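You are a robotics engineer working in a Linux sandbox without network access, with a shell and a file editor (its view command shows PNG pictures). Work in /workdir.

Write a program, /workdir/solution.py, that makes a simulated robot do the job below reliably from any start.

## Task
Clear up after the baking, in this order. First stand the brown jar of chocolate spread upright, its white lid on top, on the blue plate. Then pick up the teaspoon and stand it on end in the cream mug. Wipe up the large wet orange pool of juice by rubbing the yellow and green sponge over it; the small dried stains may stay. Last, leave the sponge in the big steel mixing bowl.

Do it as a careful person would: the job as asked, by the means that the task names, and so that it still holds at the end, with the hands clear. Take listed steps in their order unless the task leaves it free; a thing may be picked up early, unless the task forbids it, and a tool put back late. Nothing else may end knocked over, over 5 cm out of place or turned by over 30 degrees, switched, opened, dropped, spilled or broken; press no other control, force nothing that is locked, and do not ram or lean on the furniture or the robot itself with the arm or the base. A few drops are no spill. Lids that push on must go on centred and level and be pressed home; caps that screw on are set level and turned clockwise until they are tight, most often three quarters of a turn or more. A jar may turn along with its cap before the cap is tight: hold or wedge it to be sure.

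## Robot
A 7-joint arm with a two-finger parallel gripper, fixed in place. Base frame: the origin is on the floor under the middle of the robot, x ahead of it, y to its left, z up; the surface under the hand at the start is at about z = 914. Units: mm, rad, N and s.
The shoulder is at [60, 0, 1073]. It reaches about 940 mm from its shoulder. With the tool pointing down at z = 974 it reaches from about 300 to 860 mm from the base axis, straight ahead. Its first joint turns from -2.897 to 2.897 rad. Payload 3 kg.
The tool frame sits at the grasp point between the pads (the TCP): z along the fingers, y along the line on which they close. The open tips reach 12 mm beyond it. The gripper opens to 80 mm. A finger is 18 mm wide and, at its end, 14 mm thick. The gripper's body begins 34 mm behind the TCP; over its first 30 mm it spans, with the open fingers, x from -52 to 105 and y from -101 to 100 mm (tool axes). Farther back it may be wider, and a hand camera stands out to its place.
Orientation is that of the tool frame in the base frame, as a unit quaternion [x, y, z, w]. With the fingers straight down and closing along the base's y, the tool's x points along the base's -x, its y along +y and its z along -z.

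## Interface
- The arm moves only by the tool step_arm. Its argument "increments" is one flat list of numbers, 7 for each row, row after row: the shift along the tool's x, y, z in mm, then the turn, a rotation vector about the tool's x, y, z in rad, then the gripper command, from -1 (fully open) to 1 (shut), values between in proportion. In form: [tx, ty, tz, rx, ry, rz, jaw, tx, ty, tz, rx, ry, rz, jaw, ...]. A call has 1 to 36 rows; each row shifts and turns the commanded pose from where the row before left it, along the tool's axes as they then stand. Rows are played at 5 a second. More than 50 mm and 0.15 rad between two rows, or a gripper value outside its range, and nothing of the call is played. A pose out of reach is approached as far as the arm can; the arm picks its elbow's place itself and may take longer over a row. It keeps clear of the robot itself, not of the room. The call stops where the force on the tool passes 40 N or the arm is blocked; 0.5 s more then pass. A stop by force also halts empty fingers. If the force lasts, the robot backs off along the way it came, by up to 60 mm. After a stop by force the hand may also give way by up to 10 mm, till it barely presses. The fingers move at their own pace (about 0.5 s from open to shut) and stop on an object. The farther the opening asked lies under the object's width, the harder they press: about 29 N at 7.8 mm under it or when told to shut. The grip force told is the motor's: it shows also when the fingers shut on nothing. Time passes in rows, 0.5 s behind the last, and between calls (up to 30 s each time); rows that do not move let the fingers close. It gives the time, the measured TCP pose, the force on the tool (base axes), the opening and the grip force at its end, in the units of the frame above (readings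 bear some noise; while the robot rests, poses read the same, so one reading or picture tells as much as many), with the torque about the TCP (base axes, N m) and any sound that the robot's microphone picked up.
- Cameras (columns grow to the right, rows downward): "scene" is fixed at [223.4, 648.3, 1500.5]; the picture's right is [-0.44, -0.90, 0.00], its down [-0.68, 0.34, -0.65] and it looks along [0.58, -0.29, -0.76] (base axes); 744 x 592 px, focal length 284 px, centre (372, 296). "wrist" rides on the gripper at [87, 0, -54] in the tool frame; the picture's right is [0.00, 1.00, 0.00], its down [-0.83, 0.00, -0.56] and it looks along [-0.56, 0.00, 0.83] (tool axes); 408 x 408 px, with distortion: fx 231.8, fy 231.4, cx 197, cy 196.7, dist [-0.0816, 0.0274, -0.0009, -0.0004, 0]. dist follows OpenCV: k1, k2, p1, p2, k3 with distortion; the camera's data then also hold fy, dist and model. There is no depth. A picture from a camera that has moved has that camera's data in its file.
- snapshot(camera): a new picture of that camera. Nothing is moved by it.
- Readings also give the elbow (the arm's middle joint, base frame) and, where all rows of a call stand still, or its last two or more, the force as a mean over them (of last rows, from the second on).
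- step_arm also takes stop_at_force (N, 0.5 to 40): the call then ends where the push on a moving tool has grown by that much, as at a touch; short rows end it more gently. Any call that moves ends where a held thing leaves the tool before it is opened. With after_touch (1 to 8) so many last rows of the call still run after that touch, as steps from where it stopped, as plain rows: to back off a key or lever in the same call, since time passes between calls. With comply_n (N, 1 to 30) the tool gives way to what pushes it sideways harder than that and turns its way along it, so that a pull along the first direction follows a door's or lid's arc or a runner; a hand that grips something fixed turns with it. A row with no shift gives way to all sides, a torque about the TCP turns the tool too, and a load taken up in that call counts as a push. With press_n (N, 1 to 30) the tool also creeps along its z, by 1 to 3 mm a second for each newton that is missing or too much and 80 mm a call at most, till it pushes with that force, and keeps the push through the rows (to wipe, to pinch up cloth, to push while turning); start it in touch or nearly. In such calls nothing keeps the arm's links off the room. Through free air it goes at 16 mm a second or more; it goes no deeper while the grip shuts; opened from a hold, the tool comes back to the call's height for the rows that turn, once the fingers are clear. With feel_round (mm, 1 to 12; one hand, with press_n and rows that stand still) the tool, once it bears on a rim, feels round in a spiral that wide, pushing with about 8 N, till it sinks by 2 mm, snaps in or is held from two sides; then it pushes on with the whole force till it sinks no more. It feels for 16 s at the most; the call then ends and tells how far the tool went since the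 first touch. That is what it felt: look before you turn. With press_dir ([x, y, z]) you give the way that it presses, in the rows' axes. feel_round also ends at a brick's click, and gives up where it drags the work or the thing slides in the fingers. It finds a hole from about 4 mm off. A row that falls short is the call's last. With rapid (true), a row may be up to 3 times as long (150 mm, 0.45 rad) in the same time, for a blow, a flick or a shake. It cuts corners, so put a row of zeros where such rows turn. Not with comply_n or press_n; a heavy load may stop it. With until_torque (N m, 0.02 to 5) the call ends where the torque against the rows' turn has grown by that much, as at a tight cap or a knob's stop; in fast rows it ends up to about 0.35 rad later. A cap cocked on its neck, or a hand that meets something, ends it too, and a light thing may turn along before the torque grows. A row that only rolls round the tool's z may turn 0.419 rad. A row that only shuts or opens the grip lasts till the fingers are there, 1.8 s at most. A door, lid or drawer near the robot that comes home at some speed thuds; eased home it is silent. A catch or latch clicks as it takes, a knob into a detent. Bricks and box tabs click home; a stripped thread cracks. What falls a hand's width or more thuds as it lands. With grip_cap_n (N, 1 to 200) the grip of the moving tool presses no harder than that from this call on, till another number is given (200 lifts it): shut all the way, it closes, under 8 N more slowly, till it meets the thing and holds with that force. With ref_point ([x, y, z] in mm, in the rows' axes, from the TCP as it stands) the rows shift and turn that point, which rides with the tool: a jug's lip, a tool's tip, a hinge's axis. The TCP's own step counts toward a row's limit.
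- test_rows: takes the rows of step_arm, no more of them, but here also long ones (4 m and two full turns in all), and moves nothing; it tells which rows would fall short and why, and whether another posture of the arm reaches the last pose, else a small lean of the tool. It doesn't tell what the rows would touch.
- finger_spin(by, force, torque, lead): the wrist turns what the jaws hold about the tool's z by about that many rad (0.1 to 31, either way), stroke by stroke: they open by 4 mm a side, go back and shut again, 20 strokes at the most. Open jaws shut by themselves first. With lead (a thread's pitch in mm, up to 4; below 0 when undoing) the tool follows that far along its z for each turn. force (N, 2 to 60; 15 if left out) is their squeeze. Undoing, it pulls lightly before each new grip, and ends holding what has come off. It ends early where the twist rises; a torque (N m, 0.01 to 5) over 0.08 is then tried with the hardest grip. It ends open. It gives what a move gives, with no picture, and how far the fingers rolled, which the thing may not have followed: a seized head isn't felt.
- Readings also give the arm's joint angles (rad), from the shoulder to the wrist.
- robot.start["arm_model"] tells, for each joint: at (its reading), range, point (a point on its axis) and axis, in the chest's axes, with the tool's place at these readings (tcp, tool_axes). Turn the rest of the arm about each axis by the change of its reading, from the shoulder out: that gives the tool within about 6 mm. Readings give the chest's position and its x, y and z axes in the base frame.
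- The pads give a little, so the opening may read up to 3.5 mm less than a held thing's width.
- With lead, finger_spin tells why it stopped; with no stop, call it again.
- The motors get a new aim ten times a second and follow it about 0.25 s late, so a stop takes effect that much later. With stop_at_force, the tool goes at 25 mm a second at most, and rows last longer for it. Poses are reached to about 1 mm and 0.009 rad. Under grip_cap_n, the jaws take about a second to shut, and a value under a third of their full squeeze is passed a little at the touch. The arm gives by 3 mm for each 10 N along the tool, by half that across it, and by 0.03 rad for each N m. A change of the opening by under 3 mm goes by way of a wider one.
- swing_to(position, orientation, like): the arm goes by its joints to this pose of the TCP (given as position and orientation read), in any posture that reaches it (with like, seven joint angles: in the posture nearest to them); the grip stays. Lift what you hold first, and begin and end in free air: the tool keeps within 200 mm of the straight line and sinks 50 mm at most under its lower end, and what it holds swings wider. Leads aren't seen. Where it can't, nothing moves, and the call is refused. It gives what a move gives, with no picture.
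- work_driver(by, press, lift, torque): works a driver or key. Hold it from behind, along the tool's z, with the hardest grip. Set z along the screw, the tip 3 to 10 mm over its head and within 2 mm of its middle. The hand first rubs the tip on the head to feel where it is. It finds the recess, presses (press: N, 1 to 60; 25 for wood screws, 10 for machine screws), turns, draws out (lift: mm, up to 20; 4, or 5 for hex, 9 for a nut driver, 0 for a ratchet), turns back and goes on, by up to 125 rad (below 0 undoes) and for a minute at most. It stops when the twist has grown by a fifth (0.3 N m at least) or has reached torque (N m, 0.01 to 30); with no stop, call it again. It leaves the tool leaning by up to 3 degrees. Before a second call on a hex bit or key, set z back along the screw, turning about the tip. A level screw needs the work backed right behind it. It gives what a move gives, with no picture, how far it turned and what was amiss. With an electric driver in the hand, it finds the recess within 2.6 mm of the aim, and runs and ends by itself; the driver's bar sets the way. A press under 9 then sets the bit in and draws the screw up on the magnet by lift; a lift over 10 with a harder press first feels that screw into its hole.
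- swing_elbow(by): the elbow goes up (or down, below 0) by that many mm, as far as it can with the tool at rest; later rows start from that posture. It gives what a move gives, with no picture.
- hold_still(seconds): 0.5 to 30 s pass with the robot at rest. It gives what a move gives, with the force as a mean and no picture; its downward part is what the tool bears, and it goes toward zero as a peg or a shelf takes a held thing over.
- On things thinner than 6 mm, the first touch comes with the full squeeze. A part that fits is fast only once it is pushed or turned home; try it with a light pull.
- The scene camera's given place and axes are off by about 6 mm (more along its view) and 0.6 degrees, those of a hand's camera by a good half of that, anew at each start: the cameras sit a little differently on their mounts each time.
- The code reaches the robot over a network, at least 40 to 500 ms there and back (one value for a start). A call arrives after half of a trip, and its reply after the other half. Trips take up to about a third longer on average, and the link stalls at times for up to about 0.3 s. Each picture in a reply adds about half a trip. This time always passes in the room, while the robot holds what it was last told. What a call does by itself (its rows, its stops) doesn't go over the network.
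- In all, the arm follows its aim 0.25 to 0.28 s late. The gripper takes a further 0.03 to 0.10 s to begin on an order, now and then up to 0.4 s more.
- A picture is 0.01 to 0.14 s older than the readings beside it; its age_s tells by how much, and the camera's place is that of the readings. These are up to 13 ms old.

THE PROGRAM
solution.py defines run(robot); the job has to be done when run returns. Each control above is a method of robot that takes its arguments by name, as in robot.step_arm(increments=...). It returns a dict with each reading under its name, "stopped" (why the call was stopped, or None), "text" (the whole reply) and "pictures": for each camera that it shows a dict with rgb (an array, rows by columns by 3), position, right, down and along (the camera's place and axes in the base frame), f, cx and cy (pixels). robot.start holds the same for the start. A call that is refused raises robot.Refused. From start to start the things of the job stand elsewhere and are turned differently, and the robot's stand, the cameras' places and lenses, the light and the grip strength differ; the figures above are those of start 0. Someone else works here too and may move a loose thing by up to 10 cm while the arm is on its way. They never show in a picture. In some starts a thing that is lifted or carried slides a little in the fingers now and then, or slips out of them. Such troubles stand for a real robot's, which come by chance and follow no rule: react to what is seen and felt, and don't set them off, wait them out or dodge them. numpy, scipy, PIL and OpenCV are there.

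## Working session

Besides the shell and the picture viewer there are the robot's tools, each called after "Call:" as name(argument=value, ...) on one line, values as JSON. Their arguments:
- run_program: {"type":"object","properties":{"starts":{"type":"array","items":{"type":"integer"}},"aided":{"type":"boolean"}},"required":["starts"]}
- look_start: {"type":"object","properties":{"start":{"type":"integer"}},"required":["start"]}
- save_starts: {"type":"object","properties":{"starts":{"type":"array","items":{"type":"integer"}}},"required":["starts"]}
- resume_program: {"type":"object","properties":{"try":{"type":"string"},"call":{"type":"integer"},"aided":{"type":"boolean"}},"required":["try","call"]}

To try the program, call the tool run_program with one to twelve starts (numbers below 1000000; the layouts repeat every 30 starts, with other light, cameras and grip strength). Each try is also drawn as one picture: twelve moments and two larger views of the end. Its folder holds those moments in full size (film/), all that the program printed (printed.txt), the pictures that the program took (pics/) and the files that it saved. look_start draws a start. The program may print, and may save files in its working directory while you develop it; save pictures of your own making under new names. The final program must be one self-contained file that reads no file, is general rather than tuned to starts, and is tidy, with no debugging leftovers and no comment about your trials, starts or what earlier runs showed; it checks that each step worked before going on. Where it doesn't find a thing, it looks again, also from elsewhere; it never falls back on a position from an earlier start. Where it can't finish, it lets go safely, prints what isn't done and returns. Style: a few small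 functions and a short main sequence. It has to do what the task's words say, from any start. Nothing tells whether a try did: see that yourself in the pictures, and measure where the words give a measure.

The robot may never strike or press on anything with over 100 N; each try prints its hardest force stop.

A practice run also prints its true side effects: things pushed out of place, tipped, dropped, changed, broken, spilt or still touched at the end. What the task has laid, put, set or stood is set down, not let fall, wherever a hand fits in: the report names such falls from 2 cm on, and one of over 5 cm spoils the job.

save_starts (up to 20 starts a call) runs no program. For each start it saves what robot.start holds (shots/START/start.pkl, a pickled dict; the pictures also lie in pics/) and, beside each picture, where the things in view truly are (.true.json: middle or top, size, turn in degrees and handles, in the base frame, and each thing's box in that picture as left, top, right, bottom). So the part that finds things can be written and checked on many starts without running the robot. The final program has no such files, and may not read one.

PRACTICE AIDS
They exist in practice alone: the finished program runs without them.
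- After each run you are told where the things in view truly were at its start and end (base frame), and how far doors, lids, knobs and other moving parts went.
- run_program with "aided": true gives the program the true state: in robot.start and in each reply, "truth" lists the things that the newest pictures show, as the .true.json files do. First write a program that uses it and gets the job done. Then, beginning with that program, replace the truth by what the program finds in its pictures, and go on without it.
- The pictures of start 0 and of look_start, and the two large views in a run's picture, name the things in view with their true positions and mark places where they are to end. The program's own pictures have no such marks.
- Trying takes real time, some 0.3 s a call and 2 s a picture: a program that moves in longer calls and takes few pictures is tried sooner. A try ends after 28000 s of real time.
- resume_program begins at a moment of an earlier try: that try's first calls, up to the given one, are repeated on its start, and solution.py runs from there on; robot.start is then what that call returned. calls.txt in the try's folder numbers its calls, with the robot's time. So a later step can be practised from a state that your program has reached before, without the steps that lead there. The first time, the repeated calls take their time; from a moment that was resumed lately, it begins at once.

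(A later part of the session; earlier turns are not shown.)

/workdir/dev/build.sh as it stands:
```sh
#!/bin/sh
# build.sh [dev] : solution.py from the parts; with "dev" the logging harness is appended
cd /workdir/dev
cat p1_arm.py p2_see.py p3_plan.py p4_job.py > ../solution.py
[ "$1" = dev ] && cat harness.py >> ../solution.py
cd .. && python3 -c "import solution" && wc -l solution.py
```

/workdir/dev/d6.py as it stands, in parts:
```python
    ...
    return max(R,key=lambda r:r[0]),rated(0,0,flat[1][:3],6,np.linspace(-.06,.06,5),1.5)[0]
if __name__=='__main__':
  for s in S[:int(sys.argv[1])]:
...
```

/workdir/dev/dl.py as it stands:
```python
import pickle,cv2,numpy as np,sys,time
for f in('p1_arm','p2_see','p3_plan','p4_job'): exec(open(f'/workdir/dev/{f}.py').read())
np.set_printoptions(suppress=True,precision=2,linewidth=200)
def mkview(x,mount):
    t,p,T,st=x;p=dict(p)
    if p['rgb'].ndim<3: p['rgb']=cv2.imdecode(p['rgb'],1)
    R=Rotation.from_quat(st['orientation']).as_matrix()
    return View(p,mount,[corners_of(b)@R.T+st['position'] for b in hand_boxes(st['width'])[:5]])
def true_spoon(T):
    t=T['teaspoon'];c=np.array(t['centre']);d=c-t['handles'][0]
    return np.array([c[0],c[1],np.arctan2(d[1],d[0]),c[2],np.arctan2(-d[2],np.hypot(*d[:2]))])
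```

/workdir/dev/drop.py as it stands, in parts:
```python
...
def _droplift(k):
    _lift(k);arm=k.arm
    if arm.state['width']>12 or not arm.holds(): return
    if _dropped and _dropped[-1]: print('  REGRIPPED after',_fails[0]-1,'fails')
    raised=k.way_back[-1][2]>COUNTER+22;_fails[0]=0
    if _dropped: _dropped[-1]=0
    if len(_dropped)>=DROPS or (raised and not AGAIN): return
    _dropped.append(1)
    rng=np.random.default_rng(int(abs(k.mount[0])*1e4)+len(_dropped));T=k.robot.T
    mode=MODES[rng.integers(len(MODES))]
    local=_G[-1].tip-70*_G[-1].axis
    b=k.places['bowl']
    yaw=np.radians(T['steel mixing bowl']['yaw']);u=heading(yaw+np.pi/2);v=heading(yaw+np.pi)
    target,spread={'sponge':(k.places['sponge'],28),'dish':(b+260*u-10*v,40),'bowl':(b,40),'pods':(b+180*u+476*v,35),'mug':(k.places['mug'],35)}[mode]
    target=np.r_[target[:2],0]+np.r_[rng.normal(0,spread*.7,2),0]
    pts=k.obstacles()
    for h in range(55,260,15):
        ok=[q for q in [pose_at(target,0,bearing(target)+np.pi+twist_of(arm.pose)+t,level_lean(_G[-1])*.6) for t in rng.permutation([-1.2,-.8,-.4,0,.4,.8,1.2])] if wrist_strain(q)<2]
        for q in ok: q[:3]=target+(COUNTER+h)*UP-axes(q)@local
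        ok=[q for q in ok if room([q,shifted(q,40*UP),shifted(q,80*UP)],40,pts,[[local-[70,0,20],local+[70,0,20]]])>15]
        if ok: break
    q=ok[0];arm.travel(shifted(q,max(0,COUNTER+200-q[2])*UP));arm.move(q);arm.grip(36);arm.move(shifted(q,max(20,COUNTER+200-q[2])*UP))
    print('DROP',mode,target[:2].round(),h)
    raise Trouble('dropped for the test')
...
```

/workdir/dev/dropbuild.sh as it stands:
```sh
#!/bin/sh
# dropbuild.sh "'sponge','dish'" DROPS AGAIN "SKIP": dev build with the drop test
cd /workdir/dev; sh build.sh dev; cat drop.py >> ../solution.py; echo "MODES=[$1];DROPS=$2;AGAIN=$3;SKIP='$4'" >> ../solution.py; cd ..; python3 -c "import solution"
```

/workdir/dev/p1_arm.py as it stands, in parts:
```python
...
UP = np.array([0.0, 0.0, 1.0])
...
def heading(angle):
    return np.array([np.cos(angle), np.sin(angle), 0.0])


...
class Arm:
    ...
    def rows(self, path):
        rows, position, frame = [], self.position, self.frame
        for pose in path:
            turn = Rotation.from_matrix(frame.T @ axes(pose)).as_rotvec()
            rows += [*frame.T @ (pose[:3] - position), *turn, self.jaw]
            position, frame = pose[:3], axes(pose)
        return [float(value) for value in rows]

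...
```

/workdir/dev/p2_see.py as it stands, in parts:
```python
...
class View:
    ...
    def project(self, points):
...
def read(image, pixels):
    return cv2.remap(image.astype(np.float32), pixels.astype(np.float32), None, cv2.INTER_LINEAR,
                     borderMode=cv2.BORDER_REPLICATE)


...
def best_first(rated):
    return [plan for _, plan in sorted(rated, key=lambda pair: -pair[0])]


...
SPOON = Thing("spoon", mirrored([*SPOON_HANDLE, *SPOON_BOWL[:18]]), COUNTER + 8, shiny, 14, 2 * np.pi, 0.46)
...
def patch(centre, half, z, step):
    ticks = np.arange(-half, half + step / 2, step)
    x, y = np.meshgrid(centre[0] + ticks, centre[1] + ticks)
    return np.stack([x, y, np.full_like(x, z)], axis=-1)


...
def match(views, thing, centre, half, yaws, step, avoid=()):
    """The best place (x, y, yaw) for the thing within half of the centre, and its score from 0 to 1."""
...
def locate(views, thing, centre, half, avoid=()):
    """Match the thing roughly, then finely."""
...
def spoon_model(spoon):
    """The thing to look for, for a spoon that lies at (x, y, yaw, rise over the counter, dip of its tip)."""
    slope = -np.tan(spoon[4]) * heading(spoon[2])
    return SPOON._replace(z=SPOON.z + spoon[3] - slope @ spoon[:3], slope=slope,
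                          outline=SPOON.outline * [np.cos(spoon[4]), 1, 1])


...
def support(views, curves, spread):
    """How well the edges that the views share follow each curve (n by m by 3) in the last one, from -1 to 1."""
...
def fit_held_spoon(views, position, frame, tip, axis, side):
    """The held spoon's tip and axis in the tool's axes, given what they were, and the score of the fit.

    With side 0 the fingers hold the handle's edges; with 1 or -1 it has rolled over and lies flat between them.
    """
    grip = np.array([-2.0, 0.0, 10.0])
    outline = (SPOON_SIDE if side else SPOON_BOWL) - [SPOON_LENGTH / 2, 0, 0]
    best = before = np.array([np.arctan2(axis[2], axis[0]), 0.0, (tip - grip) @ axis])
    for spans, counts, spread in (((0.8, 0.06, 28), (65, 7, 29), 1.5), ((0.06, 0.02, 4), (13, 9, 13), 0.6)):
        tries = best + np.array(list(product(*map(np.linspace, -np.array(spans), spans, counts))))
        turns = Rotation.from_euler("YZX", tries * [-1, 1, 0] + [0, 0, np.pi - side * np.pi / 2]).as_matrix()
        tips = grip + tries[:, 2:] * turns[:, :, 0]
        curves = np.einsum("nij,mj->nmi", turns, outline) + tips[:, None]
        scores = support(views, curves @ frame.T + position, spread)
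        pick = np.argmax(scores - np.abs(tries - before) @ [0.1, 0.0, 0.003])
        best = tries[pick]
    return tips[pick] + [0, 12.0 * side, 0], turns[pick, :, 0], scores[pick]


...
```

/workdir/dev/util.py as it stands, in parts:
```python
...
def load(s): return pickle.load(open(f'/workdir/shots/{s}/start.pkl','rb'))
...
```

Call:
run_program(starts=[374,377,381,391,370,387], aided=true)

```text
start 374: the program ran to its end; ended at 227 s after 126 calls; force stops 0; side effects: top sponge was laid on the spill, not wiped over it; picture: runs/043_start374/film.png
truly, at the start (base frame, mm): choc spread jar middle [470.0, -220.0, 973.0], turned -90.0 degrees; side plate middle [446.0, -556.0, 924.0], turned 179.0 degrees; teaspoon middle [583.0, 0.0, 921.0], turned -102.0 degrees; mug middle [856.0, -36.0, 961.0], turned 20.0 degrees; sponge middle [693.0, 97.0, 930.0]; steel mixing bowl middle [470.0, -220.0, 976.0], turned -90.0 degrees; lid middle [470.0, -220.0, 1021.0], turned -90.0 degrees
truly, at the end (base frame, mm): choc spread jar middle [448.0, -558.0, 975.0], turned -117.0 degrees; side plate middle [446.0, -556.0, 924.0], turned 179.0 degrees; teaspoon middle [859.0, -44.0, 984.0], turned 178.0 degrees; mug middle [856.0, -36.0, 961.0], turned 20.0 degrees; sponge middle [693.0, 97.0, 930.0]; steel mixing bowl middle [470.0, -220.0, 976.0], turned -90.0 degrees; degreaser spray head middle [1024.0, -70.0, 1054.0], turned -90.0 degrees; side plate middle [710.0, -260.0, 924.0], turned -90.0 degrees; degreaser trigger middle [1051.0, -70.0, 1145.0], turned to -0.0 degrees (shut 0.0, open 22.0); tumbler middle [950.0, 80.0, 960.0], turned -90.0 degrees; degreaser bottle middle [1015.0, -70.0, 1028.0], turned -90.0 degrees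; coffee pod middle [690.0, 255.0, 936.0], turned -50.0 degrees; coffee pod middle [615.0, 255.0, 936.0], turned -90.0 degrees; can lid middle [680.0, 340.0, 1024.0], turned -90.0 degrees; noodle bowl middle [950.0, -270.0, 956.0], turned -90.0 degrees; food can middle [680.0, 340.0, 968.0], turned -90.0 degrees
truly, parts that move: coffee drawer slides from 0 (shut) to 380 (open) mm: 0 at the start, 0 to 0 on the way, 0 at the end; degreaser trigger turns from 0 (shut) to 22 (open) degrees: -0 at the start, -0 to -0 on the way, -0 at the end; utensil drawer slides from 0 (shut) to 380 (open) mm: 0 at the start, 0 to 0 on the way, 0 at the end
   the spoon is no longer under the hand
All done.
t 225.8 calls 126

start 377: the program ran to its end; ended at 161 s after 97 calls; force stops 0; side effects: top sponge was laid on the spill, not wiped over it; picture: runs/043_start377/film.png
truly, at the start (base frame, mm): choc spread jar middle [470.0, -220.0, 973.0], turned -90.0 degrees; side plate middle [468.0, -533.0, 924.0], turned 15.0 degrees; teaspoon middle [582.0, 0.0, 921.0], turned -94.0 degrees; mug middle [829.0, 83.0, 961.0], turned -175.0 degrees; sponge middle [675.0, 126.0, 930.0]; steel mixing bowl middle [470.0, -220.0, 976.0], turned -90.0 degrees; can lid middle [680.0, 340.0, 1024.0], turned -90.0 degrees; pod jar lid middle [640.0, 440.0, 1028.0], turned -28.0 degrees; coffee pod middle [615.0, 255.0, 936.0], turned -90.0 degrees
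truly, at the end (base frame, mm): choc spread jar middle [468.0, -533.0, 975.0], turned -114.0 degrees; side plate middle [468.0, -533.0, 924.0], turned 15.0 degrees; teaspoon middle [869.0, 93.0, 986.0], turned -158.0 degrees; mug middle [829.0, 83.0, 961.0], turned -175.0 degrees; sponge middle [675.0, 126.0, 930.0]; steel mixing bowl middle [470.0, -220.0, 976.0], turned -90.0 degrees; coffee pod middle [690.0, 255.0, 936.0], turned -50.0 degrees; can lid middle [680.0, 340.0, 1024.0], turned -90.0 degrees; coffee pod middle [615.0, 255.0, 936.0], turned -90.0 degrees; tumbler middle [950.0, 80.0, 960.0], turned -90.0 degrees; degreaser spray head middle [1024.0, -70.0, 1054.0], turned -90.0 degrees; food can middle [680.0, 340.0, 968.0], turned -90.0 degrees; degreaser trigger middle [1051.0, -70.0, 1145.0], turned to -0.0 degrees (shut 0.0, open 22.0); measuring jug middle [940.0, 280.0, 986.0], turned -70.0 degrees; degreaser bottle middle [1015.0, -70.0, 1028.0], turned -90.0 degrees; pod jar lid middle [640.0, 440.0, 1028.0], turned -28.0 degrees
truly, parts that move: coffee drawer slides from 0 (shut) to 380 (open) mm: 0 at the start, 0 to 0 on the way, 0 at the end; utensil drawer slides from 0 (shut) to 380 (open) mm: 0 at the start, 0 to 0 on the way, 0 at the end; degreaser trigger turns from 0 (shut) to 22 (open) degrees: -0 at the start, -0 to -0 on the way, -0 at the end
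All done.
t 160.8 calls 97

start 381: the program ran to its end; ended at 201 s after 116 calls; force stops 0; side effects: top sponge was laid on the spill, not wiped over it; picture: runs/043_start381/film.png
truly, at the start (base frame, mm): choc spread jar middle [453.0, 141.0, 973.0], turned -45.0 degrees; side plate middle [662.0, -148.0, 924.0], turned -119.0 degrees; teaspoon middle [363.0, 402.0, 921.0], turned 29.0 degrees; mug middle [545.0, 500.0, 961.0], turned 54.0 degrees; sponge middle [385.0, 590.0, 930.0]; steel mixing bowl middle [453.0, 141.0, 976.0], turned -45.0 degrees; lid middle [453.0, 141.0, 1021.0], turned -45.0 degrees; coffee pod middle [219.0, 580.0, 936.0], turned -45.0 degrees; can lid middle [205.0, 686.0, 1024.0], turned -45.0 degrees; coffee pod middle [272.0, 633.0, 936.0], turned -5.0 degrees
truly, at the end (base frame, mm): choc spread jar middle [662.0, -148.0, 975.0], turned -78.0 degrees; side plate middle [662.0, -148.0, 924.0], turned -119.0 degrees; teaspoon middle [551.0, 501.0, 985.0], turned -133.0 degrees; mug middle [545.0, 500.0, 961.0], turned 54.0 degrees; sponge middle [385.0, 590.0, 930.0]; steel mixing bowl middle [453.0, 141.0, 976.0], turned -45.0 degrees; degreaser spray head middle [738.0, 639.0, 1054.0], turned -45.0 degrees; side plate middle [651.0, 283.0, 924.0], turned -45.0 degrees; degreaser bottle middle [732.0, 633.0, 1028.0], turned -45.0 degrees; tumbler middle [580.0, 693.0, 960.0], turned -45.0 degrees; coffee pod middle [272.0, 633.0, 936.0], turned -5.0 degrees; coffee pod middle [219.0, 580.0, 936.0], turned -45.0 degrees; can lid middle [205.0, 686.0, 1024.0], turned -45.0 degrees; noodle bowl middle [827.0, 445.0, 956.0], turned -45.0 degrees; food can middle [205.0, 686.0, 968.0],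 turned -45.0 degrees
truly, parts that move: utensil drawer slides from 0 (shut) to 380 (open) mm: 0 at the start, 0 to 0 on the way, 0 at the end; coffee drawer slides from 0 (shut) to 380 (open) mm: 0 at the start, 0 to 0 on the way, 0 at the end; degreaser trigger turns from 0 (shut) to 22 (open) degrees: -0 at the start, -0 to -0 on the way, -0 at the end
All done.
t 200.3 calls 116

start 391: the program ran to its end; ended at 190 s after 126 calls; force stops 0; side effects: top sponge was laid on the spill, not wiped over it; picture: runs/043_start391/film.png
truly, at the start (base frame, mm): choc spread jar middle [488.0, 177.0, 973.0], turned -45.0 degrees; side plate middle [718.0, -66.0, 924.0], turned -52.0 degrees; teaspoon middle [422.0, 390.0, 921.0], turned -163.0 degrees; mug middle [549.0, 543.0, 961.0], turned 111.0 degrees; sponge middle [378.0, 566.0, 930.0]; steel mixing bowl middle [488.0, 177.0, 976.0], turned -45.0 degrees; lid middle [488.0, 177.0, 1021.0], turned -45.0 degrees
truly, at the end (base frame, mm): choc spread jar middle [720.0, -66.0, 975.0], turned -74.0 degrees; side plate middle [718.0, -66.0, 924.0], turned -52.0 degrees; teaspoon middle [569.0, 541.0, 984.0], turned -135.0 degrees; mug middle [549.0, 543.0, 961.0], turned 111.0 degrees; sponge middle [378.0, 566.0, 930.0]; steel mixing bowl middle [488.0, 177.0, 976.0], turned -45.0 degrees; degreaser spray head middle [774.0, 675.0, 1054.0], turned -45.0 degrees; side plate middle [686.0, 318.0, 924.0], turned -45.0 degrees; coffee pod middle [308.0, 668.0, 936.0], turned -5.0 degrees; coffee pod middle [255.0, 615.0, 936.0], turned -45.0 degrees; tumbler middle [615.0, 728.0, 960.0], turned -45.0 degrees; can lid middle [240.0, 721.0, 1024.0], turned -45.0 degrees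; degreaser bottle middle [767.0, 668.0, 1028.0], turned -45.0 degrees; food can middle [240.0, 721.0, 968.0], turned -45.0 degrees
truly, parts that move: coffee drawer slides from 0 (shut) to 380 (open) mm: 0 at the start, 0 to 0 on the way, 0 at the end; degreaser trigger turns from 0 (shut) to 22 (open) degrees: -0 at the start, -0 to -0 on the way, -0 at the end
All done.
t 190.3 calls 126

start 370: the program ran to its end; ended at 204 s after 125 calls; force stops 0; side effects: top sponge was laid on the spill, not wiped over it; picture: runs/043_start370/film.png
truly, at the start (base frame, mm): choc spread jar middle [453.0, 212.0, 973.0], turned -45.0 degrees; side plate middle [665.0, -66.0, 924.0], turned -115.0 degrees; teaspoon middle [459.0, 524.0, 921.0], turned 153.0 degrees; mug middle [620.0, 605.0, 961.0], turned 93.0 degrees; sponge middle [276.0, 533.0, 930.0]; steel mixing bowl middle [453.0, 212.0, 976.0], turned -45.0 degrees; lid middle [453.0, 212.0, 1021.0], turned -45.0 degrees
truly, at the end (base frame, mm): choc spread jar middle [662.0, -66.0, 975.0], turned -80.0 degrees; side plate middle [665.0, -66.0, 924.0], turned -115.0 degrees; teaspoon middle [636.0, 602.0, 985.0], turned -133.0 degrees; mug middle [620.0, 605.0, 961.0], turned 93.0 degrees; sponge middle [276.0, 533.0, 930.0]; steel mixing bowl middle [453.0, 212.0, 976.0], turned -45.0 degrees; degreaser spray head middle [738.0, 710.0, 1054.0], turned -45.0 degrees; side plate middle [651.0, 354.0, 924.0], turned -45.0 degrees; degreaser bottle middle [732.0, 704.0, 1028.0], turned -45.0 degrees; tumbler middle [580.0, 764.0, 960.0], turned -45.0 degrees; noodle bowl middle [827.0, 516.0, 956.0], turned -45.0 degrees; coffee pod middle [272.0, 704.0, 936.0],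 turned -5.0 degrees; coffee pod middle [219.0, 651.0, 936.0], turned -45.0 degrees
truly, parts that move: coffee drawer slides from 0 (shut) to 380 (open) mm: 0 at the start, 0 to 0 on the way, 0 at the end; degreaser trigger turns from 0 (shut) to 22 (open) degrees: -0 at the start, -0 to -0 on the way, -0 at the end
All done.
t 204.1 calls 125

start 387: the program ran to its end; ended at 408 s after 233 calls; force stops 0; side effects: top sponge was laid on the spill, not wiped over it; picture: runs/043_start387/film.png
truly, at the start (base frame, mm): choc spread jar middle [488.0, 177.0, 973.0], turned -45.0 degrees; side plate middle [702.0, -66.0, 924.0], turned -69.0 degrees; teaspoon middle [557.0, 479.0, 921.0], turned 125.0 degrees; mug middle [616.0, 561.0, 961.0], turned 157.0 degrees; sponge middle [386.0, 505.0, 930.0]; steel mixing bowl middle [488.0, 177.0, 976.0], turned -45.0 degrees; can lid middle [240.0, 721.0, 1024.0], turned -45.0 degrees; pod jar lid middle [141.0, 764.0, 1028.0], turned 17.0 degrees; coffee pod middle [255.0, 615.0, 936.0], turned -45.0 degrees
truly, at the end (base frame, mm): teaspoon middle [647.0, 567.0, 984.0], turned -141.0 degrees; mug middle [616.0, 561.0, 961.0], turned 157.0 degrees; sponge middle [386.0, 505.0, 930.0]; steel mixing bowl middle [488.0, 177.0, 976.0], turned -45.0 degrees; degreaser spray head middle [774.0, 675.0, 1054.0], turned -45.0 degrees; side plate middle [686.0, 318.0, 924.0], turned -45.0 degrees; degreaser bottle middle [767.0, 668.0, 1028.0], turned -45.0 degrees; tumbler middle [615.0, 728.0, 960.0], turned -45.0 degrees; coffee pod middle [308.0, 668.0, 936.0], turned -5.0 degrees; coffee pod middle [255.0, 615.0, 936.0], turned -45.0 degrees; noodle bowl middle [863.0, 481.0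, 956.0], turned -45.0 degrees; can lid middle [240.0, 721.0, 1024.0], turned -45.0 degrees
truly, parts that move: utensil drawer slides from 0 (shut) to 380 (open) mm: 0 at the start, 0 to 0 on the way, 0 at the end; coffee drawer slides from 0 (shut) to 380 (open) mm: 0 at the start, 0 to 0 on the way, 0 at the end; degreaser trigger turns from 0 (shut) to 22 (open) degrees: -0 at the start, -0 to -0 on the way, -0 at the end
   the arm stopped in a swing (the held thing left the tool; the commanded pose is now the measured one)
   the spoon first had to be drawn out of a tight place
All done.
t 407.8 calls 233
```

```bash
cd /workdir/dev; sed -i 's/raised=k.way_back\[-1\]\[2\]/raised=k.way_back[0][2]/' drop.py; sh dropbuild.sh "'sponge'" 3 0 "wipe_pool leave_sponge_in_bowl"; grep -h fit_spoon ../runs/043*/spy.txt | cut -c1-130; rm ../runs/043*/log.pkl
```

```text
1329 solution.py
   # fit_spoon [459.07 523.47   2.63   0.     0.  ] true [459.   524.     2.65   0.    -0.  ]
   # fit_spoon [480.07 470.47   0.1    0.     0.  ] true [476.  471.    0.1   0.   -0. ]
   # fit_spoon [584.75  -3.     4.53   0.     0.  ] true [583.    0.    4.5   0.   -0. ]
   # fit_spoon [536.28  10.62   4.43   0.     0.  ] true [533.    14.     4.45   0.    -0.  ]
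   # fit_spoon [583.48  -4.59   4.67   0.     0.  ] true [582.     0.     4.66   0.    -0.  ]
   # fit_spoon [367.22 401.82   0.5    0.     0.  ] true [363.   402.     0.56   0.    -0.  ]
   # fit_spoon [555.76 477.9    2.14   0.     0.  ] true [557.  479.    2.2   0.   -0. ]
   # fit_spoon [216.76 520.4    6.2    0.     0.  ] true [213.   523.     6.23   0.    -0.  ]
   # fit_spoon [221.26 596.9    5.2    0.     0.  ] true [219.   598.     5.22   1.     0.05]
   # fit_spoon [186.76 554.4    5.17   0.     0.  ] true [185.   554.     5.2    1.     0.05]
   # fit_spoon [210.26 495.9   -0.03   0.     0.  ] true [207.   497.     6.23   0.    -0.  ]
   # fit_spoon [420.19 388.34   3.43   0.     0.  ] true [422.  390.    3.4   0.   -0. ]
   # fit_spoon [216.69 510.34   0.37   0.     0.  ] true [213.   513.     0.37   0.    -0.  ]
```

Call:
run_program(starts=[374,377,381,391,370], aided=true)

```text
start 374: the program ran to its end; ended at 559 s after 286 calls; force stops 1, the hardest at 40 N; side effects: top sponge was laid on the spill, not wiped over it; picture: runs/044_start374/film.png
truly, at the start (base frame, mm): choc spread jar middle [470.0, -220.0, 973.0], turned -90.0 degrees; side plate middle [446.0, -556.0, 924.0], turned 179.0 degrees; teaspoon middle [583.0, 0.0, 921.0], turned -102.0 degrees; mug middle [856.0, -36.0, 961.0], turned 20.0 degrees; sponge middle [693.0, 97.0, 930.0]; steel mixing bowl middle [470.0, -220.0, 976.0], turned -90.0 degrees; lid middle [470.0, -220.0, 1021.0], turned -90.0 degrees
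truly, at the end (base frame, mm): choc spread jar middle [446.0, -558.0, 975.0], turned -117.0 degrees; side plate middle [446.0, -556.0, 924.0], turned 179.0 degrees; teaspoon middle [813.0, -38.0, 987.0], turned -11.0 degrees; mug middle [856.0, -36.0, 961.0], turned 20.0 degrees; sponge middle [720.0, 100.0, 930.0]; steel mixing bowl middle [470.0, -220.0, 976.0], turned -90.0 degrees; degreaser spray head middle [1024.0, -70.0, 1054.0], turned -90.0 degrees; side plate middle [710.0, -260.0, 924.0], turned -90.0 degrees; degreaser trigger middle [1051.0, -70.0, 1145.0], turned to -0.0 degrees (shut 0.0, open 22.0); tumbler middle [950.0, 80.0, 960.0], turned -90.0 degrees; degreaser bottle middle [1015.0, -70.0, 1028.0], turned -90.0 degrees; coffee pod middle [690.0, 255.0, 936.0], turned -50.0 degrees; coffee pod middle [615.0, 255.0, 936.0], turned -90.0 degrees; can lid middle [680.0, 340.0, 1024.0], turned -90.0 degrees; noodle bowl middle [950.0, -270.0, 956.0], turned -90.0 degrees; food can middle [680.0, 340.0, 968.0], turned -90.0 degrees
truly, parts that move: coffee drawer slides from 0 (shut) to 380 (open) mm: 0 at the start, 0 to 0 on the way, 0 at the end; degreaser trigger turns from 0 (shut) to 22 (open) degrees: -0 at the start, -0 to -0 on the way, -0 at the end; utensil drawer slides from 0 (shut) to 380 (open) mm: 0 at the start, 0 to 0 on the way, 0 at the end
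DROP sponge [673.  47.] 70
  lie [3.76 0.   0.  ] true [ 4.2  21.    0.36] off 20
   the rubbing was broken off
  lie [ 4.03 16.31  0.24] true [ 4.08 20.    0.36] off 2
  REGRIPPED after 1 fails
  lie [5.53 0.   0.  ] true [ 5.57  0.   -0.  ] off 4
DROP sponge [653.  79.] 85
  lie [5.16 0.   0.  ] true [ 5.2  0.  -0. ] off 3
  REGRIPPED after 0 fails
DROP sponge [718.  91.] 70
  lie [ 5.08 19.34  0.4 ] true [ 5.07 27.    0.48] off 5
  REGRIPPED after 0 fails
All done.
t 558.3 calls 286

start 377: the program ran to its end; ended at 659 s after 365 calls; force stops 0; side effects: top sponge was laid on the spill, not wiped over it; picture: runs/044_start377/film.png
truly, at the start (base frame, mm): choc spread jar middle [470.0, -220.0, 973.0], turned -90.0 degrees; side plate middle [468.0, -533.0, 924.0], turned 15.0 degrees; teaspoon middle [582.0, 0.0, 921.0], turned -94.0 degrees; mug middle [829.0, 83.0, 961.0], turned -175.0 degrees; sponge middle [675.0, 126.0, 930.0]; steel mixing bowl middle [470.0, -220.0, 976.0], turned -90.0 degrees; can lid middle [680.0, 340.0, 1024.0], turned -90.0 degrees; pod jar lid middle [640.0, 440.0, 1028.0], turned -28.0 degrees; coffee pod middle [615.0, 255.0, 936.0], turned -90.0 degrees
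truly, at the end (base frame, mm): choc spread jar middle [467.0, -533.0, 975.0], turned -114.0 degrees; side plate middle [468.0, -533.0, 924.0], turned 15.0 degrees; teaspoon middle [870.0, 88.0, 986.0], turned -176.0 degrees; mug middle [829.0, 83.0, 961.0], turned -175.0 degrees; sponge middle [674.0, 122.0, 930.0]; steel mixing bowl middle [470.0, -220.0, 976.0], turned -90.0 degrees; coffee pod middle [690.0, 255.0, 936.0], turned -50.0 degrees; can lid middle [680.0, 340.0, 1024.0], turned -90.0 degrees; coffee pod middle [615.0, 255.0, 936.0], turned -90.0 degrees; tumbler middle [950.0, 80.0, 960.0], turned -90.0 degrees; degreaser spray head middle [1024.0, -70.0, 1054.0], turned -90.0 degrees; food can middle [680.0, 340.0, 968.0], turned -90.0 degrees; degreaser trigger middle [1051.0, -70.0, 1145.0], turned to -0.0 degrees (shut 0.0, open 22.0); measuring jug middle [940.0, 280.0, 986.0], turned -70.0 degrees; degreaser bottle middle [1015.0, -70.0, 1028.0], turned -90.0 degrees; pod jar lid middle [640.0, 440.0, 1028.0], turned -28.0 degrees
truly, parts that move: coffee drawer slides from 0 (shut) to 380 (open) mm: 0 at the start, 0 to 0 on the way, 0 at the end; utensil drawer slides from 0 (shut) to 380 (open) mm: 0 at the start, 0 to 0 on the way, 0 at the end; degreaser trigger turns from 0 (shut) to 22 (open) degrees: -0 at the start, -0 to -0 on the way, -0 at the end
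   the spoon is no longer under the hand
   the arm stopped on its way (stopped in row 20: the arm was blocked (hand on something outside); the commanded pose is now the measured one)
  lie [4.37 0.   0.  ] true [ 4.34  0.   -0.  ] off 6
  REGRIPPED after 0 fails
DROP sponge [676. 134.] 85
  lie [ 4.9  28.09 -0.16] true [ 4.92 29.   -0.1 ] off 1
  REGRIPPED after 0 fails
  lie [5.47 0.   0.  ] true [ 5.5  0.  -0. ] off 2
DROP sponge [658. 122.] 85
  lie [ 5.41 23.02 -0.32] true [ 5.46 26.   -0.16] off 2
   the fingers did not get the spoon's handle
  lie [ 5.47 25.33 -0.32] true [ 5.53 25.   -0.16] off 1
  REGRIPPED after 1 fails
  lie [5.26 0.   0.  ] true [ 5.24  0.   -0.  ] off 3
All done.
t 658.4 calls 365

start 381: the program ran to its end; ended at 545 s after 298 calls; force stops 0; side effects: top sponge was laid on the spill, not wiped over it; picture: runs/044_start381/film.png
truly, at the start (base frame, mm): choc spread jar middle [453.0, 141.0, 973.0], turned -45.0 degrees; side plate middle [662.0, -148.0, 924.0], turned -119.0 degrees; teaspoon middle [363.0, 402.0, 921.0], turned 29.0 degrees; mug middle [545.0, 500.0, 961.0], turned 54.0 degrees; sponge middle [385.0, 590.0, 930.0]; steel mixing bowl middle [453.0, 141.0, 976.0], turned -45.0 degrees; lid middle [453.0, 141.0, 1021.0], turned -45.0 degrees; coffee pod middle [219.0, 580.0, 936.0], turned -45.0 degrees; can lid middle [205.0, 686.0, 1024.0], turned -45.0 degrees; coffee pod middle [272.0, 633.0, 936.0], turned -5.0 degrees
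truly, at the end (base frame, mm): choc spread jar middle [660.0, -148.0, 975.0], turned -79.0 degrees; side plate middle [662.0, -148.0, 924.0], turned -119.0 degrees; teaspoon middle [356.0, 593.0, 949.0], turned -4.0 degrees; mug middle [545.0, 500.0, 961.0], turned 54.0 degrees; sponge middle [384.0, 589.0, 930.0]; steel mixing bowl middle [453.0, 141.0, 976.0], turned -45.0 degrees; coffee pod middle [272.0, 633.0, 936.0], turned -5.0 degrees; coffee pod middle [219.0, 580.0, 936.0], turned -45.0 degrees; food can middle [205.0, 686.0, 968.0], turned -45.0 degrees; measuring jug middle [431.0, 827.0, 986.0], turned -25.0 degrees; tumbler middle [580.0, 693.0, 960.0], turned -45.0 degrees; pod jar middle [106.0, 728.0, 975.0], turned 17.0 degrees; utensil drawer middle [220.0, 453.0, 759.0], slid to 0.0 (shut 0.0, open 380.0); degreaser bottle middle [732.0, 633.0, 1028.0], turned -45.0 degrees; degreaser spray head middle [738.0, 639.0, 1054.0], turned -45.0 degrees
truly, parts that move: utensil drawer slides from 0 (shut) to 380 (open) mm: 0 at the start, 0 to 0 on the way, 0 at the end; coffee drawer slides from 0 (shut) to 380 (open) mm: 0 at the start, 0 to 0 on the way, 0 at the end; degreaser trigger turns from 0 (shut) to 22 (open) degrees: -0 at the start, -0 to -0 on the way, -0 at the end
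DROP sponge [371. 575.] 85
  lie [ 0.35 24.7  -0.4 ] true [ 0.44 23.   -0.26] off 1
  REGRIPPED after 0 fails
DROP sponge [360. 584.] 85
  lie [ 0.17 37.88  0.24] true [ 0.05 28.   -0.1 ] off 4
   the spoon is not where it was
  lie [ 0.17 37.77  0.24] true [ 0.05 28.   -0.1 ] off 4
   the spoon is not where it was
  lie [ 0.17 41.66  0.24] true [ 0.05 28.   -0.1 ] off 4
   the spoon is not where it was
  lie [ 0.2  34.59  0.24] true [ 0.05 28.   -0.1 ] off 5
   the spoon is not where it was
  lie [ 0.17 37.42  0.24] true [ 0.05 28.   -0.1 ] off 4
   the fingers did not get the spoon's handle
  GAVE UP [356.   593.     6.18  28.    -0.16]
Not done: stand spoon in mug, wipe pool, leave sponge in bowl
t 544.9 calls 298

start 391: the program ran to its end; ended at 439 s after 285 calls; force stops 0; side effects: top sponge was laid on the spill, not wiped over it; picture: runs/044_start391/film.png
truly, at the start (base frame, mm): choc spread jar middle [488.0, 177.0, 973.0], turned -45.0 degrees; side plate middle [718.0, -66.0, 924.0], turned -52.0 degrees; teaspoon middle [422.0, 390.0, 921.0], turned -163.0 degrees; mug middle [549.0, 543.0, 961.0], turned 111.0 degrees; sponge middle [378.0, 566.0, 930.0]; steel mixing bowl middle [488.0, 177.0, 976.0], turned -45.0 degrees; lid middle [488.0, 177.0, 1021.0], turned -45.0 degrees
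truly, at the end (base frame, mm): choc spread jar middle [718.0, -67.0, 975.0], turned -73.0 degrees; side plate middle [718.0, -66.0, 924.0], turned -52.0 degrees; teaspoon middle [576.0, 539.0, 986.0], turned -144.0 degrees; mug middle [549.0, 543.0, 961.0], turned 111.0 degrees; sponge middle [382.0, 563.0, 930.0]; steel mixing bowl middle [488.0, 177.0, 976.0], turned -45.0 degrees; degreaser spray head middle [774.0, 675.0, 1054.0], turned -45.0 degrees; side plate middle [686.0, 318.0, 924.0], turned -45.0 degrees; coffee pod middle [308.0, 668.0, 936.0], turned -5.0 degrees; coffee pod middle [255.0, 615.0, 936.0], turned -45.0 degrees; tumbler middle [615.0, 728.0, 960.0], turned -45.0 degrees; can lid middle [240.0, 721.0, 1024.0], turned -45.0 degrees; degreaser bottle middle [767.0, 668.0, 1028.0], turned -45.0 degrees; food can middle [240.0, 721.0, 968.0], turned -45.0 degrees
truly, parts that move: coffee drawer slides from 0 (shut) to 380 (open) mm: 0 at the start, 0 to 0 on the way, 0 at the end; degreaser trigger turns from 0 (shut) to 22 (open) degrees: -0 at the start, -0 to -0 on the way, -0 at the end
   the arm stopped on its way (stopped in row 19: the arm was blocked (hand on something outside); the commanded pose is now the measured one)
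  lie [4.23 0.   0.  ] true [ 4.18  0.   -0.  ] off 3
   the spoon is no longer under the hand
  lie [4.03 0.   0.  ] true [ 4.  0. -0.] off 1
  REGRIPPED after 1 fails
DROP sponge [386. 539.] 85
  lie [ 3.95 15.95  0.4 ] true [ 4.   21.    0.36] off 2
  REGRIPPED after 0 fails
  lie [6.1 0.  0. ] true [ 6.08  0.   -0.  ] off 3
DROP sponge [386. 555.] 85
  lie [ 5.69 22.12  0.48] true [ 5.62 24.    0.47] off 5
  REGRIPPED after 0 fails
All done.
t 439.3 calls 285

start 370: the program ran to its end; ended at 210 s after 135 calls; force stops 0; side effects: top sponge was laid on the spill, not wiped over it; picture: runs/044_start370/film.png
truly, at the start (base frame, mm): choc spread jar middle [453.0, 212.0, 973.0], turned -45.0 degrees; side plate middle [665.0, -66.0, 924.0], turned -115.0 degrees; teaspoon middle [459.0, 524.0, 921.0], turned 153.0 degrees; mug middle [620.0, 605.0, 961.0], turned 93.0 degrees; sponge middle [276.0, 533.0, 930.0]; steel mixing bowl middle [453.0, 212.0, 976.0], turned -45.0 degrees; lid middle [453.0, 212.0, 1021.0], turned -45.0 degrees
truly, at the end (base frame, mm): choc spread jar middle [662.0, -66.0, 975.0], turned -80.0 degrees; side plate middle [665.0, -66.0, 924.0], turned -115.0 degrees; teaspoon middle [637.0, 604.0, 986.0], turned -131.0 degrees; mug middle [620.0, 605.0, 961.0], turned 93.0 degrees; sponge middle [275.0, 531.0, 930.0]; steel mixing bowl middle [453.0, 212.0, 976.0], turned -45.0 degrees; degreaser spray head middle [738.0, 710.0, 1054.0], turned -45.0 degrees; side plate middle [651.0, 354.0, 924.0], turned -45.0 degrees; degreaser bottle middle [732.0, 704.0, 1028.0], turned -45.0 degrees; tumbler middle [580.0, 764.0, 960.0], turned -45.0 degrees; noodle bowl middle [827.0, 516.0, 956.0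], turned -45.0 degrees; coffee pod middle [272.0, 704.0, 936.0], turned -5.0 degrees; coffee pod middle [219.0, 651.0, 936.0], turned -45.0 degrees
truly, parts that move: coffee drawer slides from 0 (shut) to 380 (open) mm: 0 at the start, 0 to 0 on the way, 0 at the end; degreaser trigger turns from 0 (shut) to 22 (open) degrees: -0 at the start, -0 to -0 on the way, -0 at the end
DROP sponge [253. 531.] 85
  lie [ 3.96 18.14  0.4 ] true [ 3.97 21.    0.42] off 2
  REGRIPPED after 0 fails
All done.
t 210.1 calls 135
```

```bash
cd /workdir/dev; grep -h "blocked\|force on the tool\|passed" ../runs/044*/spy.txt | cut -c1-330; cat > d7.py <<'E'
import glob,pickle,sys,os
S=pickle.load(open('fs.pkl','rb')) if os.path.exists('fs.pkl') else []
for d in sorted(glob.glob(f'/workdir/runs/{sys.argv[1]}_*')):
    try: L=pickle.load(open(d+'/log.pkl','rb'))
    except Exception: continue
    P=L['pics']
    for i,x in enumerate(P):
        if '<listcomp> find_spoon' in x[0] or 'look_from find_spoon' in x[0]:
            if 'look_from find find_spoon' in P[i-1][0]:
                more=[y for y in P[i+2:i+4] if 'reach_for' in y[0]]
                S.append(dict(name=d[-3:]+':'+x[0].split()[0],pics=P[i-1:i+2]+more,mount=L['mount']))
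pickle.dump(S,open('fs.pkl','wb'));print(len(S))
E
rm -f fs.pkl; python3 d7.py 044
cat > d8.py <<'E'
from dl import *
S=pickle.load(open('fs.pkl','rb'));rows=[]
for s in S:
    if s['name'] not in sys.argv[1:]: continue
    T=s['pics'][2][2];t=true_spoon(T);row=[]
    for x in (s['pics']+s['pics'][:2])[:5]:
        v=mkview(x,s['mount']);m=spoon_model(t-[0,0,0,921,0]);g=patch(t,100,m.z,1.);g[...,2]+=g@m.slope
        row.append(read(v.picture['rgb'],v.project(g)).astype(np.uint8))
    rows.append(np.hstack(row))
cv2.imwrite('m.png',cv2.resize(np.vstack(rows),None,fx=1.3,fy=1.3)[...,::-1])
E
python3 - <<'E'
from dl import *
S=pickle.load(open('fs.pkl','rb'))
print([(s['name'],len(s['pics']),round(true_spoon(s['pics'][2][2])[3]-921)) for s in S])
E
```

```text
108 step_ 202.0 [682, -62, 926] F [0.6, -0.4, -0.8] w 0.2 0.0 q [-0.1, 0.4, -0.0, 1.9, -0.0, 0.8, -1.1] stopped in row 6: the force on the tool passed its limit at 40 N (the readings are from after the stop); the c @ rub drag grip_spoon stand_spoon_in_mug
108 step_ 185.5 [677, 138, 1116] F [0.2, -0.9, -0.2] w 1.9 22.9 q [0.1, 0.5, 0.2, 1.3, -0.2, 1.7, -0.4] the wrist leant on something, up to 74 N hardest press of base, trunk or arm so far: 61 N stopped in row 20: the arm was blocked (hand on something outside); the commanded pose is now the measured one @ move travel _droplift g
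   # TROUBLE the arm stopped on its way (stopped in row 20: the arm was blocked (hand on something outside); the commanded pose is now the measured one)
74 step_ 106.9 [415, 566, 1106] F [0.4, -0.4, -0.1] w 6.8 30.5 q [0.5, 0.5, 0.6, 1.3, -0.2, 1.5, 0.7] the wrist leant on something, up to 82 N hardest press of base, trunk or arm so far: 81 N stopped in row 19: the arm was blocked (hand on something outside); the commanded pose is now the measured one @ move travel _droplift gri
   # TROUBLE the arm stopped on its way (stopped in row 19: the arm was blocked (hand on something outside); the commanded pose is now the measured one)
29
[('370:55', 5, 0), ('370:100', 5, 21), ('374:55', 5, 0), ('374:98', 3, 21), ('374:130', 5, 20), ('374:162', 5, 0), ('374:205', 5, 0), ('374:248', 5, 27), ('377:57', 5, 0), ('377:90', 5, 0), ('377:136', 5, 0), ('377:179', 5, 29), ('377:211', 5, 0), ('377:254', 5, 26), ('377:295', 5, 25), ('377:327', 5, 0), ('381:78', 5, 0), ('381:121', 5, 23), ('381:163', 4, 28), ('381:192', 4, 28), ('381:221', 4, 28), ('381:250', 4, 28), ('381:279', 5, 28), ('391:55', 5, 0), ('391:100', 5, 0), ('391:129', 5, 0), ('391:172', 5, 21), ('391:204', 5, 0), ('391:247', 5, 24)]
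```

```bash
cd /workdir/dev; python3 d8.py 374:98 381:163 381:121 377:254
```

```text
(no output)
```

View /workdir/dev/m.png

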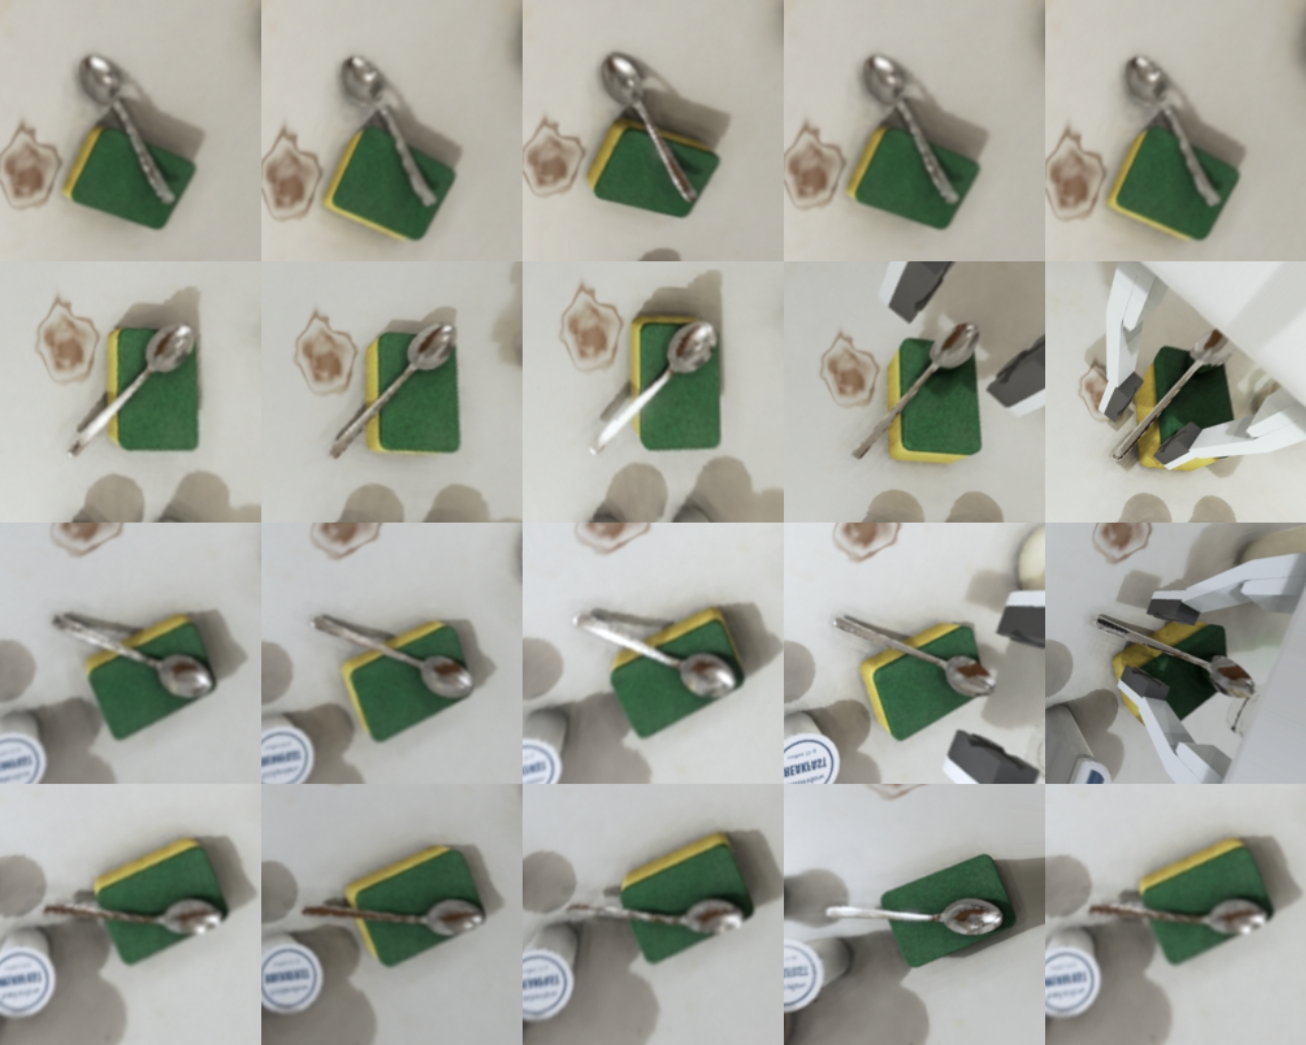

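```bash
cd /workdir/dev; cat > d9.py <<'E'
from dl import *
S=[s for s in pickle.load(open('fs.pkl','rb')) if s['name'] not in('381:192','381:221','381:250')]
for s in S: s['V']=[mkview(x,s['mount']) for x in s['pics'][:4]];s['t']=true_spoon(s['pics'][2][2])-[0,0,0,921,0]
SV=[s for s in pickle.load(open('sv.pkl','rb'))[:7] if s['name'] not in('D385','D398')]
for s in SV:
    V=[mkview(x,s['mount']) for x in s['pics']];s['V']=[V[5],V[1],V[3],V[0],V[4],V[2]];s['t']=true_spoon(s['pics'][4][2])-[0,0,0,921,0]
def gp(f,b=35): return np.r_[f[:2],f[3]]-b*(np.cos(f[4])*heading(f[2])-np.sin(f[4])*UP)
def report(name,fit,sets):
    out=[];t0=time.time()
    for s in sets:
        t=s['t']
        if 'p' not in s: s['p']=locate(s['V'][:1],SPOON,t,75)[0]
        f=fit(s);e=gp(f)-gp(t);out.append((t[3],f[3],e@heading(t[2]+np.pi/2),e[2],f[4]-t[4]))
    o=np.array(out);r=o[:,0]>10
    print(name,f'{(time.time()-t0)/len(sets):.1f}s');print('  rise',o[r,1].round().astype(int),'\n  side',o[r,2].round().astype(int),'\n  dz  ',o[r,3].round().astype(int),'\n  ddip',(100*o[r,4]).round().astype(int),'\n  flat rise',o[~r,1].round().astype(int))
def fitA(views,place,top=45,half=30,bias=0):
    def rated(spoon, half, span, step):
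        model = spoon_model(spoon)
        found, score = match(views, model, spoon, half, spoon[2] + np.linspace(-span, span, 7), step)
        rise=model.z + model.slope @ found - SPOON.z
        return score-bias*max(0,rise+50*abs(spoon[4]+.08)-40), np.r_[found, rise, spoon[4]]
    lies = [(rise, dip) for rise, dip in product(range(0, top, 7), np.linspace(-0.48, 0.48, 7)) if rise > 40 * abs(dip)]
    rough = best_first([rated(np.r_[place, lie], half, 0.24, 2.5) for lie in [(0, 0), *lies]])[0]
    changes = product([0], [0], [0], (-4, 0, 4), (-0.08, 0, 0.08))
    return best_first([rated(rough + change, 6, 0.06, 1.5) for change in changes])[0]
def dense(o,n=72):
    o=np.r_[o,o[:1]];s=np.r_[0,np.cumsum(np.linalg.norm(np.diff(o,axis=0),axis=1))];t=np.linspace(0,s[-1],n,endpoint=False)
    return np.stack([np.interp(t,s,o[:,k]) for k in range(3)],1)
OUT=dense(SPOON.outline)
def fitB(views,place,N=3000,spreads=(2,1.2,.7,.6),start=None):
    rng=np.random.default_rng(0);tries=np.r_[place,20,0]+rng.uniform(-1,1,(4*N,5))*[25,25,.3,22,.55];sig=np.array([4,4,.06,5,.1])
    for sp in spreads:
        tries=tries[(tries[:,3]>50*np.abs(tries[:,4])-6)&(tries[:,3]<36)]
        R=Rotation.from_euler('ZY',tries[:,[2,4]]).as_matrix();C=np.einsum('nij,mj->nmi',R,OUT)+np.c_[tries[:,:2],921+tries[:,3]][:,None]
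        sc=sum(support([v],C,sp) for v in views);best=tries[np.argsort(-sc)[:30]]
        tries=np.repeat(best,N//30,0)+rng.normal(0,1,(N//30*30,5))*sig;sig=sig*.6
    return best[0]
if __name__=='__main__':
    A=S+SV;print([s['name'] for s in A if s['t'][3]>10]);print(np.array([s['t'][3] for s in A if s['t'][3]>10]))
    report('A',lambda s:fitA(s['V'][:3],s['p']),A)
    report('B',lambda s:fitB(s['V'][:3],s['p']),A)
    report('B more views',lambda s:fitB(s['V'],s['p']),A)
E
python3 d9.py
```

```text
['370:100', '374:98', '374:130', '374:248', '377:179', '377:254', '377:295', '381:121', '381:163', '381:279', '391:172', '391:247', 'D370', 'D374', 'D377', 'D381', 'D391']
[21. 21. 20. 27. 29. 26. 25. 23. 28. 28. 21. 24. 22. 30. 21. 30. 26.]
A 2.0s
  rise [18 19 17 19 28 27 25 24 38 38 15 19 21 33 22 27 23] 
  side [ 0 -1 -1  4  3  0  2  1 -5 -5  0 -1  3 -1  5  6  1] 
  dz   [ -4   0  -2 -10  -5  -5  -6   1  22  22  -4  -4   0   0  -6 -10  -3] 
  ddip [ -2   4   4  -8 -14 -16 -16   2  34  34   4   1   3 -11 -22 -19   0] 
  flat rise [ 0 -4 -4 -4  0 -4  0 -4  0 -4 -4 -4  3 -4]
B 0.4s
  rise [22 22 19 19 19 21 20 23 25 25 20 13 18 25 20 24 22] 
  side [ 1 -1 -1  6  9  2  3  2  3  5  0  6  0  8  2  8 -2] 
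  dz   [  2   1  -1 -10 -16  -8  -6   0  -3  -8  -2 -15  -3 -14  -3 -11  -6] 
  ddip [  2   2  -1  -7 -17  -7  -5  -2  -1 -15  -3 -13   4 -25  -4 -16  -6] 
  flat rise [ 1 -1 -1 -1  6  5 -2  1  4 -1  0 -2 -1  3]
B more views 0.6s
  rise [19 22 19 27 31 24 23 23 26 26 20 24 18 30 18 25 25] 
  side [ 1 -1 -1 -1  0  0  1  2  2  3  0  0  0  0  1  7 -1] 
  dz   [ -3   1   0   0   2  -3  -4   0  -3  -3   0  -2  -2  -2  -4 -10  -4] 
  ddip [ -1   2   1  -1   0  -5  -6   0  -4  -3   3  -5   5  -7  -1 -15  -8] 
  flat rise [-2 -1  5  0  2  0 -4 -2 -1  5  1 -3  0  2]
```

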